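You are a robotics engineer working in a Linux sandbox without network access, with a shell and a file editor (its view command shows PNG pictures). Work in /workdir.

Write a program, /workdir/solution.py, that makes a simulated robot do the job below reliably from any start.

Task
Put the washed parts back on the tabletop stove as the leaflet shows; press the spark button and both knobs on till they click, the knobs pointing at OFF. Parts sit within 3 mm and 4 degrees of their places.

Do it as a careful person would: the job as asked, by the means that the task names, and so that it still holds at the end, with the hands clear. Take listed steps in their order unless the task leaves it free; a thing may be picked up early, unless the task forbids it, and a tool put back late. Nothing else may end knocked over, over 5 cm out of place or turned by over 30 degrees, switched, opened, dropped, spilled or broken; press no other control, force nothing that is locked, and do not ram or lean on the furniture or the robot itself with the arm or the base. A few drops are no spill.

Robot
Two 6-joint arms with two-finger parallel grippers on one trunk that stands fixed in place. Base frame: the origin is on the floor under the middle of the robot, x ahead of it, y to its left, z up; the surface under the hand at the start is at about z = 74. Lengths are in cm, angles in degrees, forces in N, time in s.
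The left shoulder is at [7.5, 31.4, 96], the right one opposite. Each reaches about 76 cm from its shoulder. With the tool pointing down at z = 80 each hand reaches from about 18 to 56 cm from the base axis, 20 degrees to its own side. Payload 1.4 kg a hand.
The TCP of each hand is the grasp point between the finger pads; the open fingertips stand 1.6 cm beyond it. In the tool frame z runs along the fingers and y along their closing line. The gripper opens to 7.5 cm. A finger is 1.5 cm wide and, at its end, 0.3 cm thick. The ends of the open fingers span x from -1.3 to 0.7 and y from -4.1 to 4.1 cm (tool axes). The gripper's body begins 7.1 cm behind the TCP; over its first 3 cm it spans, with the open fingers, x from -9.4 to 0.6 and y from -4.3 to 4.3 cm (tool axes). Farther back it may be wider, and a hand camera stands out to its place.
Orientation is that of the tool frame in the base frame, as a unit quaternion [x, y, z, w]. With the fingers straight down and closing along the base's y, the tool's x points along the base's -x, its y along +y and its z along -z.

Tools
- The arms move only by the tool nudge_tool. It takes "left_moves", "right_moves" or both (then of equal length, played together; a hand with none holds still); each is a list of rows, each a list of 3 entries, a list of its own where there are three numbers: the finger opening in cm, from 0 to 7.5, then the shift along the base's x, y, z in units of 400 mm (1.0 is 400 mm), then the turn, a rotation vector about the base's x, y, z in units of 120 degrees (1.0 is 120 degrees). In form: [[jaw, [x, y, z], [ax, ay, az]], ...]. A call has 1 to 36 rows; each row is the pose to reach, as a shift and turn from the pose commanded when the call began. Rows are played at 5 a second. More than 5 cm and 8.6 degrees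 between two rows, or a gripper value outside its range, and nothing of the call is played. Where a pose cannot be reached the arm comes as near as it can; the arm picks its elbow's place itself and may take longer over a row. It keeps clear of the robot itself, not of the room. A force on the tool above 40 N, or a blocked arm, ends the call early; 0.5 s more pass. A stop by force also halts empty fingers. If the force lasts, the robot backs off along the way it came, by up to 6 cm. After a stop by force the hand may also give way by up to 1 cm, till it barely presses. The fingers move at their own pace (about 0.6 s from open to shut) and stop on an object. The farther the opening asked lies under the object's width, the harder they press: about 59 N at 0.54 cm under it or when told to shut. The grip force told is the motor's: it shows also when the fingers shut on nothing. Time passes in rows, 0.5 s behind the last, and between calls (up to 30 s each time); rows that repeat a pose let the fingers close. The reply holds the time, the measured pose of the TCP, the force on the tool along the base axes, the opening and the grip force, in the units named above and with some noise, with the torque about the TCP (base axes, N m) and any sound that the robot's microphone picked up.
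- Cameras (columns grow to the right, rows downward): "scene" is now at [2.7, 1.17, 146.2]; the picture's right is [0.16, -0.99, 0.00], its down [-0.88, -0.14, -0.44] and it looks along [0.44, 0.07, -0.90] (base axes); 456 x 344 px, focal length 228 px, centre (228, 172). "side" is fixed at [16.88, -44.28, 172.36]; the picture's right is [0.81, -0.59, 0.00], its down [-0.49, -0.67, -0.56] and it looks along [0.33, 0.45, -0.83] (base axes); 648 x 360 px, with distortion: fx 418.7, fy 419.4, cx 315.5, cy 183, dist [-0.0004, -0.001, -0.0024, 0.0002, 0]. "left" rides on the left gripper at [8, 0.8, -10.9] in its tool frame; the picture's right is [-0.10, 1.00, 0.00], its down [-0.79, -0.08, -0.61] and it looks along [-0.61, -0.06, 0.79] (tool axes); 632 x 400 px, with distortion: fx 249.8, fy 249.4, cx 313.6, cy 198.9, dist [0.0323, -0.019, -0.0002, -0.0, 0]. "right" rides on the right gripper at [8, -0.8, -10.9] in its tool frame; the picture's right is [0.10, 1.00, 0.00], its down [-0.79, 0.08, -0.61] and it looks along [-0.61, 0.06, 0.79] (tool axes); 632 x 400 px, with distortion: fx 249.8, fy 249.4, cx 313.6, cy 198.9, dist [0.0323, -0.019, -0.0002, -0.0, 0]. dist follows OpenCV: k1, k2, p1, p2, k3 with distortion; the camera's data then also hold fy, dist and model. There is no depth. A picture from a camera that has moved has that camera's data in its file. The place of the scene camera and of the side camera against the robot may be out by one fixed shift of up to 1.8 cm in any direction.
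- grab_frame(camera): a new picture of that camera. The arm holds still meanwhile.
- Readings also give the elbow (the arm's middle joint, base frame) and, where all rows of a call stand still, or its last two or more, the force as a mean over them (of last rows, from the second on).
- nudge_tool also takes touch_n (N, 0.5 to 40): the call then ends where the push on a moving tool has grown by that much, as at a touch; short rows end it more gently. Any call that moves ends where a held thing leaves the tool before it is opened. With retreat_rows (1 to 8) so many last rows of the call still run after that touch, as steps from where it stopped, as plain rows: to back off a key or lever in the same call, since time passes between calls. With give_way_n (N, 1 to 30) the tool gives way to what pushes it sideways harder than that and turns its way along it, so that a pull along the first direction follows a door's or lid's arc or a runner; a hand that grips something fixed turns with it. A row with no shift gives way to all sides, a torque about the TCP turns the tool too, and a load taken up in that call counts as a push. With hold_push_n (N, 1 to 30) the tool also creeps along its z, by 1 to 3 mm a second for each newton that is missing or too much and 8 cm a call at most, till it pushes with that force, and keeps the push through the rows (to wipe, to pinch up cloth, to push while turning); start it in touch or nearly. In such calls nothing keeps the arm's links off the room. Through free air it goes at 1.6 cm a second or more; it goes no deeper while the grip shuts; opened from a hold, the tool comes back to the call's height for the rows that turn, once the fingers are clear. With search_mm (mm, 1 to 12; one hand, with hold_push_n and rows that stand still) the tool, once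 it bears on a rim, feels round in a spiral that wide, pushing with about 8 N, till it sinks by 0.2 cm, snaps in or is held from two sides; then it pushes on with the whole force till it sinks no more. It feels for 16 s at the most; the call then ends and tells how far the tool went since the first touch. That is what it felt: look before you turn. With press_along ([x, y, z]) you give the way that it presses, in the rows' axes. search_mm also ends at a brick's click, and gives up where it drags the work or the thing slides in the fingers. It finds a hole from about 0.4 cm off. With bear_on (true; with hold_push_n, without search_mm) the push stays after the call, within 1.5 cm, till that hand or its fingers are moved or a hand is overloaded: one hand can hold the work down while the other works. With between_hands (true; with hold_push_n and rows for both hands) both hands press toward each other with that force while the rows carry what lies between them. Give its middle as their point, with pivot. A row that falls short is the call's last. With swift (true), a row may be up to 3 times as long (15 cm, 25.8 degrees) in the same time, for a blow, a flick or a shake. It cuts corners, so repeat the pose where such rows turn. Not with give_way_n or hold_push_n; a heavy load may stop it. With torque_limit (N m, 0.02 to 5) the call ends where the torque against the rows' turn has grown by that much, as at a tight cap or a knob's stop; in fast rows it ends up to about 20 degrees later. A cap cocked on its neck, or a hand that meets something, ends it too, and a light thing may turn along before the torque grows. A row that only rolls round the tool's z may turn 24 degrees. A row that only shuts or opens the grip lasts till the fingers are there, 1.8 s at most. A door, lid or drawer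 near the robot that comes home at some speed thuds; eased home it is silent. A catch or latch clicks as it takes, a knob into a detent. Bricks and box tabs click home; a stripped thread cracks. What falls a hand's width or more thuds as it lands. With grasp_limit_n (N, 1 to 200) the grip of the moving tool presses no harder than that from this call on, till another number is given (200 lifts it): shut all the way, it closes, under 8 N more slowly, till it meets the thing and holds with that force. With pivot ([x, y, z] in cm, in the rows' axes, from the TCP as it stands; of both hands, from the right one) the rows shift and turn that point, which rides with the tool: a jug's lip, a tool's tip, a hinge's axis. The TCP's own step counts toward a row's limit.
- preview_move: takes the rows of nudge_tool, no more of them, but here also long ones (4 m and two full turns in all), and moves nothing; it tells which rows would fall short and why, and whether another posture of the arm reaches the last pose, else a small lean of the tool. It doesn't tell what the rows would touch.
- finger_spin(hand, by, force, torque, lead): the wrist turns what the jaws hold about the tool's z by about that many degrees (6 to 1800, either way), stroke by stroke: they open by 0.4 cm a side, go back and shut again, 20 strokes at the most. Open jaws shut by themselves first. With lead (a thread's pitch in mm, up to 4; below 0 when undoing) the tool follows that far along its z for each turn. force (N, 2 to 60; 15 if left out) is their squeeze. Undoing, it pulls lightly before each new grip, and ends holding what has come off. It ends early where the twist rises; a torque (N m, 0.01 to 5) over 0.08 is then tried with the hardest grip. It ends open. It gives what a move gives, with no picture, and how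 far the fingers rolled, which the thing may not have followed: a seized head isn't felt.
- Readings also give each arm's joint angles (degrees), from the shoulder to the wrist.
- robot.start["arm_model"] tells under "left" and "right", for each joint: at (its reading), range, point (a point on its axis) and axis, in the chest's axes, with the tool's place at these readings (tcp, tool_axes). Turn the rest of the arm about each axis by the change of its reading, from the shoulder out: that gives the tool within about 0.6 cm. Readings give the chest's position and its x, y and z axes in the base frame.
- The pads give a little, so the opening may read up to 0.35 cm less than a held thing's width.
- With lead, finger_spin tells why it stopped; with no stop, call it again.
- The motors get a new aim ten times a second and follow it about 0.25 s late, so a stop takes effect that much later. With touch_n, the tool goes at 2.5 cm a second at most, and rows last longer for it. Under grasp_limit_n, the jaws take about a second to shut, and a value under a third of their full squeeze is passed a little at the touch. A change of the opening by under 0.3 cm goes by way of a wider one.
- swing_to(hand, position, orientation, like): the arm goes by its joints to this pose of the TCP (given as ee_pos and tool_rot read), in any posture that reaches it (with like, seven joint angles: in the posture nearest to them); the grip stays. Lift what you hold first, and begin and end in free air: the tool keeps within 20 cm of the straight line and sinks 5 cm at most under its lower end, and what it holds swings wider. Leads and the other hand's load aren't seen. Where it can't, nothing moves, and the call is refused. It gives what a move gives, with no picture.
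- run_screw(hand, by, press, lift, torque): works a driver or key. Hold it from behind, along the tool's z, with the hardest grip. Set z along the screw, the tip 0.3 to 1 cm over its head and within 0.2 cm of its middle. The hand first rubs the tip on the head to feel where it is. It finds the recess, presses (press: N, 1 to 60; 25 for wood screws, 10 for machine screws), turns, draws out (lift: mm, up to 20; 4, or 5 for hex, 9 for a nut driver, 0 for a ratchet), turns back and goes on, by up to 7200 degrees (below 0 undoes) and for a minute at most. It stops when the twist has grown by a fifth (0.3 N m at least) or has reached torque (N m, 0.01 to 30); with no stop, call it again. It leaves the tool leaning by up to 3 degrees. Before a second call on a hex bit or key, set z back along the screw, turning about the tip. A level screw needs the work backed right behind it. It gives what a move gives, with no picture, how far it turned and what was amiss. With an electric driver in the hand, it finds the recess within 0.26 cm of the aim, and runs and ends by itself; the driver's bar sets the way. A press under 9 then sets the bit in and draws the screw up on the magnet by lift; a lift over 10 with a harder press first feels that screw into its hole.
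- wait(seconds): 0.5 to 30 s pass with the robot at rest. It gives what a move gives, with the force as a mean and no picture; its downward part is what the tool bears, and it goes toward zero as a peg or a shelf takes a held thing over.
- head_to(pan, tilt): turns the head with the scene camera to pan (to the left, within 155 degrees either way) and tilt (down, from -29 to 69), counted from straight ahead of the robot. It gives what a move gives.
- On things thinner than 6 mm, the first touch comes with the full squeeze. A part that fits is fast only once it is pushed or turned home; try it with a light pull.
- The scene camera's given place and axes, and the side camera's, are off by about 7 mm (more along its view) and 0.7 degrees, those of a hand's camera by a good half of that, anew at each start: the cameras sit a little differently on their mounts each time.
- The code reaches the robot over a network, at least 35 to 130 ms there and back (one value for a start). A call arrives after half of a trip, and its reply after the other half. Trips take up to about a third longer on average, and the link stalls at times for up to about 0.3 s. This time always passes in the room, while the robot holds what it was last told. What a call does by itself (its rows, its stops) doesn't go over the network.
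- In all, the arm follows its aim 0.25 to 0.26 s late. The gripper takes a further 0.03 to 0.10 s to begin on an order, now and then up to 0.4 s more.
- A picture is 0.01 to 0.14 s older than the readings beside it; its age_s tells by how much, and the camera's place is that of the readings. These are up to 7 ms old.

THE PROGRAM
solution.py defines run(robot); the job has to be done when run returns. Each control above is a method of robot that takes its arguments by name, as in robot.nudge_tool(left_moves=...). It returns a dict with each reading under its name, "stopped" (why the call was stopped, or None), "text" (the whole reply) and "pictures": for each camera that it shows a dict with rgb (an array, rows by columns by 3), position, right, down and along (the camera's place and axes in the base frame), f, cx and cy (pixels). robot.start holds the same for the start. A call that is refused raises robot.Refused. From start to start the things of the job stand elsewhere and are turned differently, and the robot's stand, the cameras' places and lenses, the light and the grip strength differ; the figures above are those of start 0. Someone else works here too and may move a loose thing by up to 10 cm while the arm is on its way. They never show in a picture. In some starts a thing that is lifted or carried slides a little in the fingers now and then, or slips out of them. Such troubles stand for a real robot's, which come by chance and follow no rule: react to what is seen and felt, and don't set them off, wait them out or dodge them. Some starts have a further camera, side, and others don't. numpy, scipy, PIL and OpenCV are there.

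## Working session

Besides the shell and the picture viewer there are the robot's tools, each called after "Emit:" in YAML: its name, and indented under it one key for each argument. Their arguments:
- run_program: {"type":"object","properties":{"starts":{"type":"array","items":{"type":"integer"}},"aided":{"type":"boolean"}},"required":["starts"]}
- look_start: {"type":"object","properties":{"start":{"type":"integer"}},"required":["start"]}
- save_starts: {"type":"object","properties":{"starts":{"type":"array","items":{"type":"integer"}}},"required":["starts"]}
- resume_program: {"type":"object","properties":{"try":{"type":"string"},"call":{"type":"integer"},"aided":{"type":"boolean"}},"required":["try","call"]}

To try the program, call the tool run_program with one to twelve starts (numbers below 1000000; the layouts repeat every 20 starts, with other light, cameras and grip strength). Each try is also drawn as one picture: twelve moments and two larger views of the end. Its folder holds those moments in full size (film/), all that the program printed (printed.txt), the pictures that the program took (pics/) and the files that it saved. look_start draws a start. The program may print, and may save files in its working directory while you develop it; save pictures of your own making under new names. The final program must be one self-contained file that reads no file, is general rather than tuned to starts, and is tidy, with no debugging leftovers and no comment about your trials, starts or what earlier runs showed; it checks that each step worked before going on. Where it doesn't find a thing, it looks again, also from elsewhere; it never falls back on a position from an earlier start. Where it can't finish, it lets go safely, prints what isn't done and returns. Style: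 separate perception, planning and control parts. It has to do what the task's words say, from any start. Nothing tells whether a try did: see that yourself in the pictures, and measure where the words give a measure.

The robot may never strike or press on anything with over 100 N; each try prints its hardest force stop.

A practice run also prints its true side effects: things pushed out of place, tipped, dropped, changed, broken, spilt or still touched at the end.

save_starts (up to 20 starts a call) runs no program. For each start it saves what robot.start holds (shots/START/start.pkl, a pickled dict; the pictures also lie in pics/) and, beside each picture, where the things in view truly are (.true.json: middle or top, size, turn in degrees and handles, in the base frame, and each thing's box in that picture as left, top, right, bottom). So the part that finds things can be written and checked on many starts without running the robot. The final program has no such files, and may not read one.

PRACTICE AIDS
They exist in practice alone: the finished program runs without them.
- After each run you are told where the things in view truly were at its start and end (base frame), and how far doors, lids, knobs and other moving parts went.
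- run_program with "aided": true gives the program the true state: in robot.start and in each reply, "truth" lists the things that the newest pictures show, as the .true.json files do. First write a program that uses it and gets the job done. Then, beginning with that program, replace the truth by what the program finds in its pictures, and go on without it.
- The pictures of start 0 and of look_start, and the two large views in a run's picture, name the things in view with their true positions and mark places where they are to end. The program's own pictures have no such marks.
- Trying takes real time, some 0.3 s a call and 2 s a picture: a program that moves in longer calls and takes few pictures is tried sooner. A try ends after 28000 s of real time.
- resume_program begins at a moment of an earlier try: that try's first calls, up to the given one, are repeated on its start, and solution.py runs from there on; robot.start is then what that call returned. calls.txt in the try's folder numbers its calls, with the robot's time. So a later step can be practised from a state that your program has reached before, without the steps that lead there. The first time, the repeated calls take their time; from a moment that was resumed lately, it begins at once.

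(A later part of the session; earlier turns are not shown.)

Emit:
run_program:
  starts: [22,23,24,25,26,27,36,41]
  aided: true

```text
start 22: the program ran to its end; ended at 814 s after 371 calls; force stops 0; side effects: none; picture: runs/011_start22/film.png
truly, at the start (base frame, cm): tabletop stove middle [45.6, 3.0, 78.3], turned -90.0 degrees; drip pan middle [56.6, 43.4, 75.3], turned -91.0 degrees; pan support middle [37.3, 43.8, 77.3], turned -91.0 degrees; large burner head middle [60.3, 28.6, 75.7], turned -91.0 degrees; large flame ring middle [50.6, -23.2, 75.2], turned -90.0 degrees; large burner cap middle [42.3, 29.0, 75.3], turned -91.0 degrees; drip pan middle [53.8, -42.3, 75.3], turned -76.0 degrees; pan support middle [36.3, -37.9, 77.3], turned -90.0 degrees; small burner head middle [69.5, -27.7, 75.1], turned 7.0 degrees; small flame ring middle [51.3, 28.8, 75.2], turned -91.0 degrees; small burner cap middle [40.6, -26.8, 75.3], turned 33.0 degrees; stove knob middle [30.5, 26.3, 76.0], turned 70.0 degrees; stove knob middle [29.3, -20.7, 76.0], turned -30.0 degrees; spark button middle [46.1, -30.4, 75.6], turned -90.0 degrees; teal draining board middle [47.0, 37.9, 74.3], turned -91.0 degrees; green draining board middle [46.1, -32.2, 74.3], turned -90.0 degrees
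truly, at the end (base frame, cm): tabletop stove middle [45.6, 3.0, 78.3], turned -90.0 degrees; drip pan middle [49.1, 12.5, 81.3], turned -150.0 degrees; pan support middle [49.0, 12.5, 83.6], turned 180.0 degrees; large burner head middle [49.0, 12.5, 82.5], turned -121.0 degrees; large flame ring middle [48.9, 12.5, 83.6], turned -60.0 degrees; large burner cap middle [48.9, 12.4, 84.4], turned -111.0 degrees; drip pan middle [49.1, -6.6, 81.3], turned -46.0 degrees; pan support middle [49.1, -6.6, 83.6], turned 0.0 degrees; small burner head middle [48.9, -6.5, 82.5], turned 37.0 degrees; small flame ring middle [48.9, -6.5, 83.6], turned -132.0 degrees; small burner cap middle [48.9, -6.5, 84.4], turned 53.0 degrees; stove knob middle [36.2, 12.5, 82.0], turned -89.0 degrees; stove knob middle [36.2, -6.5, 82.0], turned -91.0 degrees; spark button middle [36.2, 3.0, 81.6], turned -40.0 degrees; teal draining board middle [47.0, 37.9, 74.3], turned -91.0 degrees; green draining board middle [46.1, -32.2, 74.3], turned -90.0 degrees
[221] the right small burner cap does not go home; trying again
[372] All parts are in their places.

start 23: the program ran to its end; ended at 909 s after 425 calls; force stops 0; side effects: none; picture: runs/011_start23/film.png
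truly, at the start (base frame, cm): tabletop stove middle [45.7, 18.0, 78.3], turned -90.0 degrees; drip pan middle [55.6, 58.9, 75.3], turned -90.0 degrees; pan support middle [36.3, 58.9, 77.3], turned -90.0 degrees; large burner head middle [59.6, 44.2, 75.7], turned -90.0 degrees; large flame ring middle [50.0, -7.3, 75.2], turned 63.0 degrees; large burner cap middle [41.6, 44.2, 75.3], turned -90.0 degrees; drip pan middle [54.6, -29.4, 75.3], turned 91.0 degrees; pan support middle [36.7, -23.4, 77.3], turned -92.0 degrees; small burner head middle [71.3, -13.2, 75.1], turned -39.0 degrees; small flame ring middle [50.6, 44.2, 75.2], turned -90.0 degrees; small burner cap middle [59.6, -8.0, 75.3], turned -103.0 degrees; stove knob middle [31.5, 45.6, 76.0], turned 147.0 degrees; stove knob middle [29.7, -7.1, 76.0], turned -82.0 degrees; spark button middle [41.8, -11.9, 75.6], turned -178.0 degrees; green draining board middle [46.7, -18.0, 74.3], turned -92.0 degrees; teal draining board middle [46.1, 53.2, 74.3], turned -90.0 degrees
truly, at the end (base frame, cm): tabletop stove middle [45.7, 18.0, 78.3], turned -90.0 degrees; drip pan middle [48.9, 27.5, 81.3], turned 174.0 degrees; pan support middle [49.0, 27.6, 83.6], turned -180.0 degrees; large burner head middle [49.0, 27.5, 82.5], turned -130.0 degrees; large flame ring middle [48.9, 27.4, 83.6], turned 53.0 degrees; large burner cap middle [49.0, 27.5, 84.4], turned -110.0 degrees; drip pan middle [49.1, 8.5, 81.3], turned 67.0 degrees; pan support middle [49.0, 8.3, 83.6], turned -90.0 degrees; small burner head middle [49.0, 8.5, 82.5], turned -8.0 degrees; small flame ring middle [49.0, 8.5, 83.6], turned -140.0 degrees; small burner cap middle [49.0, 8.6, 84.4], turned -121.0 degrees; stove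 knob middle [36.2, 27.5, 82.0], turned -89.0 degrees; stove knob middle [36.2, 8.5, 82.0], turned -89.0 degrees; spark button middle [36.2, 18.0, 81.6], turned -147.0 degrees; teal draining board middle [46.1, 53.2, 74.3], turned -90.0 degrees; sauced tortilla middle [60.2, -64.6, 75.9]
[190] the fingers did not get round the small burner cap; trying again
[197] the fingers did not get round the small burner cap; trying again
[244] the right small burner cap does not go home; trying again
[246] the right hand did not get through; trying again
[426] All parts are in their places.

start 24: the program ran to its end; ended at 706 s after 344 calls; force stops 0; side effects: none; picture: runs/011_start24/film.png
truly, at the start (base frame, cm): tabletop stove middle [42.9, 2.3, 78.3], turned -88.0 degrees; drip pan middle [55.9, 43.8, 75.3], turned -88.0 degrees; pan support middle [36.6, 43.0, 77.3], turned -88.0 degrees; large burner head middle [60.5, 29.3, 75.7], turned -88.0 degrees; large flame ring middle [50.6, -23.2, 75.2], turned -90.0 degrees; large burner cap middle [42.5, 28.5, 75.3], turned -88.0 degrees; drip pan middle [57.0, -45.1, 75.3], turned 44.0 degrees; pan support middle [38.0, -39.1, 77.3], turned 88.0 degrees; small burner head middle [59.0, -29.8, 75.7], turned 5.0 degrees; small flame ring middle [51.5, 28.9, 75.2], turned -88.0 degrees; small burner cap middle [38.7, -24.9, 75.3], turned -169.0 degrees; stove knob middle [33.9, 30.4, 76.0], turned 140.0 degrees; stove knob middle [30.4, -24.9, 76.0], turned -126.0 degrees; spark button middle [49.0, -29.0, 75.6], turned -89.0 degrees; teal draining board middle [46.7, 37.7, 74.3], turned -88.0 degrees; green draining board middle [46.1, -32.2, 74.3], turned -90.0 degrees
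truly, at the end (base frame, cm): tabletop stove middle [42.9, 2.3, 78.3], turned -88.0 degrees; drip pan middle [45.8, 11.9, 81.3], turned -95.0 degrees; pan support middle [45.8, 11.8, 83.6], turned -178.0 degrees; large burner head middle [45.9, 11.9, 82.5], turned -115.0 degrees; large flame ring middle [45.8, 11.8, 83.6], turned -68.0 degrees; large burner cap middle [45.9, 11.9, 84.4], turned -115.0 degrees; drip pan middle [46.5, -7.2, 81.3], turned 113.0 degrees; pan support middle [46.6, -7.1, 83.6], turned -178.0 degrees; small burner head middle [46.5, -7.1, 82.5], turned 37.0 degrees; small flame ring middle [46.5, -7.1, 83.6], turned -138.0 degrees; small burner cap middle [46.4, -7.1, 84.4], turned -157.0 degrees; stove knob middle [33.1, 11.5, 82.0], turned -90.0 degrees; stove knob middle [33.7, -7.5, 82.0], turned -89.0 degrees; spark button middle [33.4, 2.0, 81.6], turned -47.0 degrees; teal draining board middle [46.7, 37.7, 74.3], turned -88.0 degrees; green draining board middle [46.1, -32.2, 74.3], turned -90.0 degrees
[345] All parts are in their places.

start 25: the program ran to its end; ended at 790 s after 370 calls; force stops 0; side effects: none; picture: runs/011_start25/film.png
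truly, at the start (base frame, cm): tabletop stove middle [50.2, 7.8, 78.3], turned -91.0 degrees; drip pan middle [60.6, 48.9, 75.3], turned -90.0 degrees; pan support middle [41.3, 48.9, 77.3], turned -90.0 degrees; large burner head middle [64.6, 34.2, 75.7], turned -90.0 degrees; large flame ring middle [55.6, -18.6, 75.2], turned -86.0 degrees; large burner cap middle [46.6, 34.2, 75.3], turned -90.0 degrees; drip pan middle [65.7, -32.0, 75.3], turned -14.0 degrees; pan support middle [42.3, -34.2, 77.3], turned -86.0 degrees; small burner head middle [65.6, -16.1, 75.7], turned 96.0 degrees; small flame ring middle [55.6, 34.2, 75.2], turned -90.0 degrees; small burner cap middle [47.7, -20.5, 75.3], turned 47.0 degrees; stove knob middle [34.0, 36.1, 76.0], turned -134.0 degrees; stove knob middle [34.6, -22.8, 76.0], turned 61.0 degrees; spark button middle [51.6, -26.1, 75.6], turned -86.0 degrees; green draining board middle [51.7, -27.9, 74.3], turned -86.0 degrees; teal draining board middle [51.1, 43.2, 74.3], turned -90.0 degrees
truly, at the end (base frame, cm): tabletop stove middle [50.2, 7.8, 78.3], turned -91.0 degrees; drip pan middle [53.7, 17.4, 81.3], turned -176.0 degrees; pan support middle [53.8, 17.3, 83.6], turned 179.0 degrees; large burner head middle [53.6, 17.3, 82.5], turned -101.0 degrees; large flame ring middle [53.7, 17.2, 83.6], turned -7.0 degrees; large burner cap middle [53.6, 17.3, 84.4], turned -111.0 degrees; drip pan middle [53.4, -1.8, 81.3], turned -11.0 degrees; pan support middle [53.4, -1.8, 83.6], turned 0.0 degrees; small burner head middle [53.5, -1.7, 82.5], turned 95.0 degrees; small flame ring middle [53.4, -1.7, 83.6], turned -120.0 degrees; small burner cap middle [53.4, -1.8, 84.4], turned 87.0 degrees; stove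 knob middle [40.9, 17.4, 82.0], turned -89.0 degrees; stove knob middle [40.7, -1.6, 82.0], turned -89.0 degrees; spark button middle [40.8, 7.9, 81.6], turned -77.0 degrees; teal draining board middle [51.1, 43.2, 74.3], turned -90.0 degrees; green draining board middle [51.7, -27.9, 74.3], turned -86.0 degrees
[211] the fingers did not get round the small burner cap; trying again
[371] All parts are in their places.

start 26: the program ran to its end; ended at 988 s after 515 calls; force stops 0; side effects: none; picture: runs/011_start26/film.png
truly, at the start (base frame, cm): tabletop stove middle [45.7, 13.0, 78.3], turned -90.0 degrees; drip pan middle [55.6, 53.4, 75.3], turned -92.0 degrees; pan support middle [36.3, 54.0, 77.3], turned -92.0 degrees; large burner head middle [59.1, 38.6, 75.7], turned -92.0 degrees; large flame ring middle [46.8, -11.5, 75.2], turned -48.0 degrees; large burner cap middle [41.1, 39.2, 75.3], turned -92.0 degrees; drip pan middle [57.5, -35.3, 75.3], turned 93.0 degrees; pan support middle [34.7, -28.2, 77.3], turned 10.0 degrees; small burner head middle [59.6, -13.2, 75.7], turned -90.0 degrees; small flame ring middle [50.1, 38.9, 75.2], turned -92.0 degrees; small burner cap middle [70.6, -12.6, 74.7], turned -168.0 degrees; stove knob middle [33.7, 43.5, 76.0], turned -162.0 degrees; stove knob middle [35.7, -13.8, 76.0], turned -110.0 degrees; spark button middle [45.5, -23.7, 75.6], turned 91.0 degrees; green draining board middle [46.1, -22.2, 74.3], turned -90.0 degrees; teal draining board middle [45.9, 48.0, 74.3], turned -92.0 degrees
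truly, at the end (base frame, cm): tabletop stove middle [45.7, 13.0, 78.3], turned -90.0 degrees; drip pan middle [49.0, 22.4, 81.3], turned -169.0 degrees; pan support middle [49.1, 22.5, 83.6], turned -180.0 degrees; large burner head middle [49.0, 22.5, 82.5], turned 148.0 degrees; large flame ring middle [49.0, 22.5, 83.6], turned -48.0 degrees; large burner cap middle [49.0, 22.5, 84.4], turned -122.0 degrees; drip pan middle [49.0, 3.4, 81.3], turned 93.0 degrees; pan support middle [49.0, 3.4, 83.6], turned 90.0 degrees; small burner head middle [48.9, 3.5, 82.5], turned -70.0 degrees; small flame ring middle [48.9, 3.4, 83.6], turned -122.0 degrees; small burner cap middle [49.0, 3.4, 84.4], turned -139.0 degrees; stove knob middle [36.2, 22.5, 82.0], turned -89.0 degrees; stove knob middle [36.2, 3.5, 82.0], turned -92.0 degrees; spark button middle [36.2, 13.0, 81.6], turned 141.0 degrees; teal draining board middle [45.9, 48.0, 74.3], turned -92.0 degrees; green draining board middle [46.1, -22.2, 74.3], turned -90.0 degrees
[87] the large burner head is not where it was; trying again
[197] the small flame ring cannot be put down as it is held; trying again
[198] the small flame ring cannot be put down as it is held; trying again
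[217] the left hand did not get through; trying again
[220] the small flame ring cannot be put down as it is held; trying again
[222] the left hand did not get through; trying again
[292] the small burner cap is not where it was; trying again
[301] the fingers did not get round the small burner cap; trying again
[308] the small burner cap is not where it was; trying again
[317] the fingers did not get round the small burner cap; trying again
[482] the spark button cannot be put down as it is held; trying again
[483] the spark button cannot be put down as it is held; trying again
[516] All parts are in their places.

start 27: the program ran to its end; ended at 1280 s after 579 calls; force stops 3, the hardest at 52 N; side effects: none; picture: runs/011_start27/film.png
truly, at the start (base frame, cm): tabletop stove middle [40.7, 8.0, 78.3], turned -90.0 degrees; drip pan middle [50.6, 48.9, 75.3], turned -90.0 degrees; pan support middle [31.3, 48.9, 77.3], turned -90.0 degrees; large burner head middle [54.6, 34.2, 75.7], turned -90.0 degrees; large flame ring middle [45.6, -18.2, 75.2], turned -90.0 degrees; large burner cap middle [36.6, 34.2, 75.3], turned -90.0 degrees; drip pan middle [61.1, -33.6, 75.1], turned 57.0 degrees; pan support middle [37.0, -37.9, 77.3], turned 62.0 degrees; small burner head middle [55.3, -14.7, 75.7], turned 8.0 degrees; small flame ring middle [45.6, 34.2, 75.2], turned -90.0 degrees; small burner cap middle [34.8, -15.6, 75.3], turned -143.0 degrees; stove knob middle [29.3, 37.8, 76.0], turned 93.0 degrees; stove knob middle [24.2, -18.2, 76.0], turned -120.0 degrees; spark button middle [41.1, -25.4, 75.6], turned -90.0 degrees; green draining board middle [41.1, -27.2, 74.3], turned -90.0 degrees; teal draining board middle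 [41.1, 43.2, 74.3], turned -90.0 degrees
truly, at the end (base frame, cm): tabletop stove middle [40.7, 8.0, 78.3], turned -90.0 degrees; drip pan middle [44.1, 17.6, 81.3], turned -75.0 degrees; pan support middle [44.0, -1.6, 83.6], turned 90.0 degrees; large burner head middle [44.1, 17.5, 82.5], turned -109.0 degrees; large flame ring middle [44.2, 17.5, 83.6], turned -20.0 degrees; large burner cap middle [44.1, 17.4, 84.4], turned 153.0 degrees; drip pan middle [43.9, -1.5, 81.3], turned 49.0 degrees; pan support middle [44.1, 17.4, 83.6], turned -180.0 degrees; small burner head middle [44.0, -1.6, 82.5], turned 61.0 degrees; small flame ring middle [44.1, -1.7, 83.6], turned -128.0 degrees; small burner cap middle [44.1, -1.7, 84.4], turned -112.0 degrees; stove knob middle [31.3, 17.5, 82.0], turned -89.0 degrees; stove knob middle [31.2, -1.5, 82.0], turned -91.0 degrees; spark button middle [31.3, 8.0, 81.6], turned -40.0 degrees; teal draining board middle [41.1, 43.2, 74.3], turned -90.0 degrees; green draining board middle [41.1, -27.2, 74.3], turned -90.0 degrees
[184] the large burner cap has slipped from the fingers; trying again
[242] the left hand did not get through; trying again
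[249] the pan support is not seen in the fingers; trying again
[251] the pan support has slipped from the fingers; trying again
[336] the left hand did not get through; trying again
[338] the left hand did not get through; trying again
[340] the left hand did not get through; trying again
[342] the left hand did not get through; trying again
[344] the left hand did not get through; trying again
[475] the left pan support does not sit right; trying again
[484] the left large burner cap does not sit right; trying again
[563] the left pan support does not go home; trying again
[580] All parts are in their places.

start 36: the program ran to its end; ended at 376 s after 160 calls; force stops 0; side effects: none; picture: runs/011_start36/film.png
truly, at the start (base frame, cm): tabletop stove middle [50.6, 8.0, 78.3], turned -90.0 degrees; drip pan middle [60.6, 48.9, 75.3], turned -90.0 degrees; pan support middle [41.3, 48.9, 77.3], turned -90.0 degrees; large burner head middle [64.6, 34.2, 75.7], turned -90.0 degrees; large flame ring middle [73.9, -16.8, 74.6], turned 160.0 degrees; large burner cap middle [46.6, 34.2, 75.3], turned -90.0 degrees; drip pan middle [58.6, -39.6, 75.3], turned 11.0 degrees; pan support middle [40.6, -37.3, 77.3], turned -178.0 degrees; small burner head middle [64.6, -18.2, 75.7], turned -90.0 degrees; small flame ring middle [55.6, 34.2, 75.2], turned -90.0 degrees; small burner cap middle [57.8, -18.6, 75.3], turned 132.0 degrees; stove knob middle [37.6, 34.2, 76.0], turned -90.0 degrees; stove knob middle [33.4, -9.9, 75.4], turned -15.0 degrees; spark button middle [51.3, -20.1, 75.6], turned 1.0 degrees; green draining board middle [51.1, -27.2, 74.3], turned -90.0 degrees; teal draining board middle [51.1, 43.2, 74.3], turned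 -90.0 degrees
truly, at the end (base frame, cm): tabletop stove middle [50.6, 8.0, 78.3], turned -90.0 degrees; drip pan middle [54.0, 17.6, 81.3], turned -171.0 degrees; pan support middle [41.3, 48.9, 77.3], turned -90.0 degrees; large burner head middle [54.0, 17.6, 82.5], turned -90.0 degrees; large flame ring middle [73.9, -16.8, 74.6], turned 160.0 degrees; large burner cap middle [46.6, 34.2, 75.3], turned -90.0 degrees; drip pan middle [54.1, -1.6, 81.3], turned 13.0 degrees; pan support middle [40.6, -37.3, 77.3], turned -178.0 degrees; small burner head middle [54.0, -1.5, 82.5], turned -70.0 degrees; small flame ring middle [55.6, 34.2, 75.2], turned -90.0 degrees; small burner cap middle [57.8, -18.6, 75.3], turned 132.0 degrees; stove knob middle [37.6, 34.2, 76.0], turned -90.0 degrees; stove knob middle [33.4, -9.9, 75.4], turned -15.0 degrees; spark button middle [51.3, -20.1, 75.6], turned 1.0 degrees; teal draining board middle [51.1, 43.2, 74.3], turned -90.0 degrees; green draining board middle [51.1, -27.2, 74.3], turned -90.0 degrees
[131] the large flame ring is out of reach; trying again
[134] the large flame ring is out of reach; trying again
[137] the large flame ring is out of reach; trying again
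[140] the large flame ring is out of reach; trying again
[143] the large flame ring is out of reach; trying again
[146] the large flame ring is out of reach; trying again
[149] the large flame ring is out of reach; trying again
[152] the large flame ring is out of reach; trying again
[155] the large flame ring is out of reach; trying again
[158] the large flame ring is out of reach; trying again
[161] Not done: left large flame ring, right small flame ring, left large burner cap, right small burner cap, left pan support, right pan support, left stove knob, right stove knob, spark button.

start 41: the program ran to its end; ended at 794 s after 390 calls; force stops 0; side effects: none; picture: runs/011_start41/film.png
truly, at the start (base frame, cm): tabletop stove middle [40.6, 18.0, 78.3], turned -90.0 degrees; drip pan middle [51.4, 57.8, 75.3], turned -91.0 degrees; pan support middle [32.1, 58.0, 77.3], turned -91.0 degrees; large burner head middle [55.3, 43.1, 75.7], turned -91.0 degrees; large flame ring middle [67.5, -12.3, 74.6], turned 30.0 degrees; large burner cap middle [37.3, 43.3, 75.3], turned -91.0 degrees; drip pan middle [54.6, -30.7, 75.3], turned -31.0 degrees; pan support middle [30.4, -31.3, 77.3], turned -16.0 degrees; small burner head middle [52.9, -11.0, 75.7], turned -109.0 degrees; small flame ring middle [46.3, 43.2, 75.2], turned -91.0 degrees; small burner cap middle [41.6, -10.6, 75.3], turned 179.0 degrees; stove knob middle [29.0, 41.9, 76.0], turned 24.0 degrees; stove knob middle [30.4, -7.0, 76.0], turned -152.0 degrees; spark button middle [32.5, -12.5, 75.6], turned -170.0 degrees; green draining board middle [39.8, -17.3, 74.3], turned -88.0 degrees; teal draining board middle [41.9, 52.2, 74.3], turned -91.0 degrees
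truly, at the end (base frame, cm): tabletop stove middle [40.6, 18.0, 78.3], turned -90.0 degrees; drip pan middle [43.9, 27.5, 81.3], turned -97.0 degrees; pan support middle [44.1, 27.5, 83.6], turned -180.0 degrees; large burner head middle [43.9, 27.5, 82.5], turned -111.0 degrees; large flame ring middle [43.9, 27.5, 83.6], turned 120.0 degrees; large burner cap middle [44.0, 27.5, 84.4], turned -141.0 degrees; drip pan middle [44.1, 8.4, 81.3], turned -21.0 degrees; pan support middle [44.0, 8.4, 83.6], turned 0.0 degrees; small burner head middle [44.0, 8.5, 82.5], turned -79.0 degrees; small flame ring middle [44.0, 8.5, 83.6], turned -151.0 degrees; small burner cap middle [44.0, 8.5, 84.4], turned -160.0 degrees; stove knob middle [31.2, 27.5, 82.0], turned -89.0 degrees; stove knob middle [31.2, 8.5, 82.0], turned -89.0 degrees; spark button middle [31.2, 18.0, 81.6], turned -110.0 degrees; teal draining board middle [41.9, 52.2, 74.3], turned -91.0 degrees; green draining board middle [39.8, -17.3, 74.3], turned -88.0 degrees
[137] the right small burner head does not go home; trying again
[391] All parts are in their places.
```

```bash
cd /workdir && ls && ls runs | tail -30 && wc -l src/*.py dev/*.py
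```

```text
dev
pics
runs
shots
solution.py
src
start0
v
002_start0
003_start2
003_start7
004_start14
005_start14
006_start14
007_start14
008_start1
008_start10
008_start13
008_start16
008_start6
008_start9
010_start21
010_start34
011_start22
011_start23
011_start24
011_start25
011_start26
011_start27
011_start36
011_start41
   116 src/a_geometry.py
   181 src/b_shapes.py
   256 src/c_models.py
   117 src/d_arm.py
   263 src/e_vision.py
   200 src/f1_scene.py
   156 src/f2_search.py
   264 src/g_planning.py
   106 src/h_control.py
   352 src/i_job.py
    14 dev/aid.py
    66 dev/ba.py
    38 dev/ba0.py
    67 dev/base.py
    15 dev/c1.py
    13 dev/c2.py
    11 dev/c3.py
     8 dev/crop.py
    22 dev/d1.py
    10 dev/d2.py
    15 dev/d3.py
    24 dev/d4.py
    14 dev/d5.py
    13 dev/d6.py
    10 dev/d7.py
    38 dev/e1.py
    32 dev/e2.py
    55 dev/e3.py
    31 dev/f0.py
    20 dev/f1.py
    39 dev/g1.py
    26 dev/g2.py
    17 dev/k1.py
    46 dev/k2.py
     6 dev/ld.py
    19 dev/lint.py
    17 dev/m1.py
    20 dev/mont.py
    23 dev/p1.py
    28 dev/p2.py
    17 dev/p3.py
    27 dev/plan0.py
    60 dev/pm.py
    72 dev/rec.py
    59 dev/s1.py
    13 dev/s2.py
    23 dev/s3.py
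     7 dev/s4.py
     6 dev/s5.py
    18 dev/s6.py
    12 dev/s7.py
    14 dev/sf.py
    25 dev/t1.py
    15 dev/t2.py
    10 dev/t3.py
    17 dev/t4.py
    71 dev/x1.py
    22 dev/x2.py
  3256 total
```

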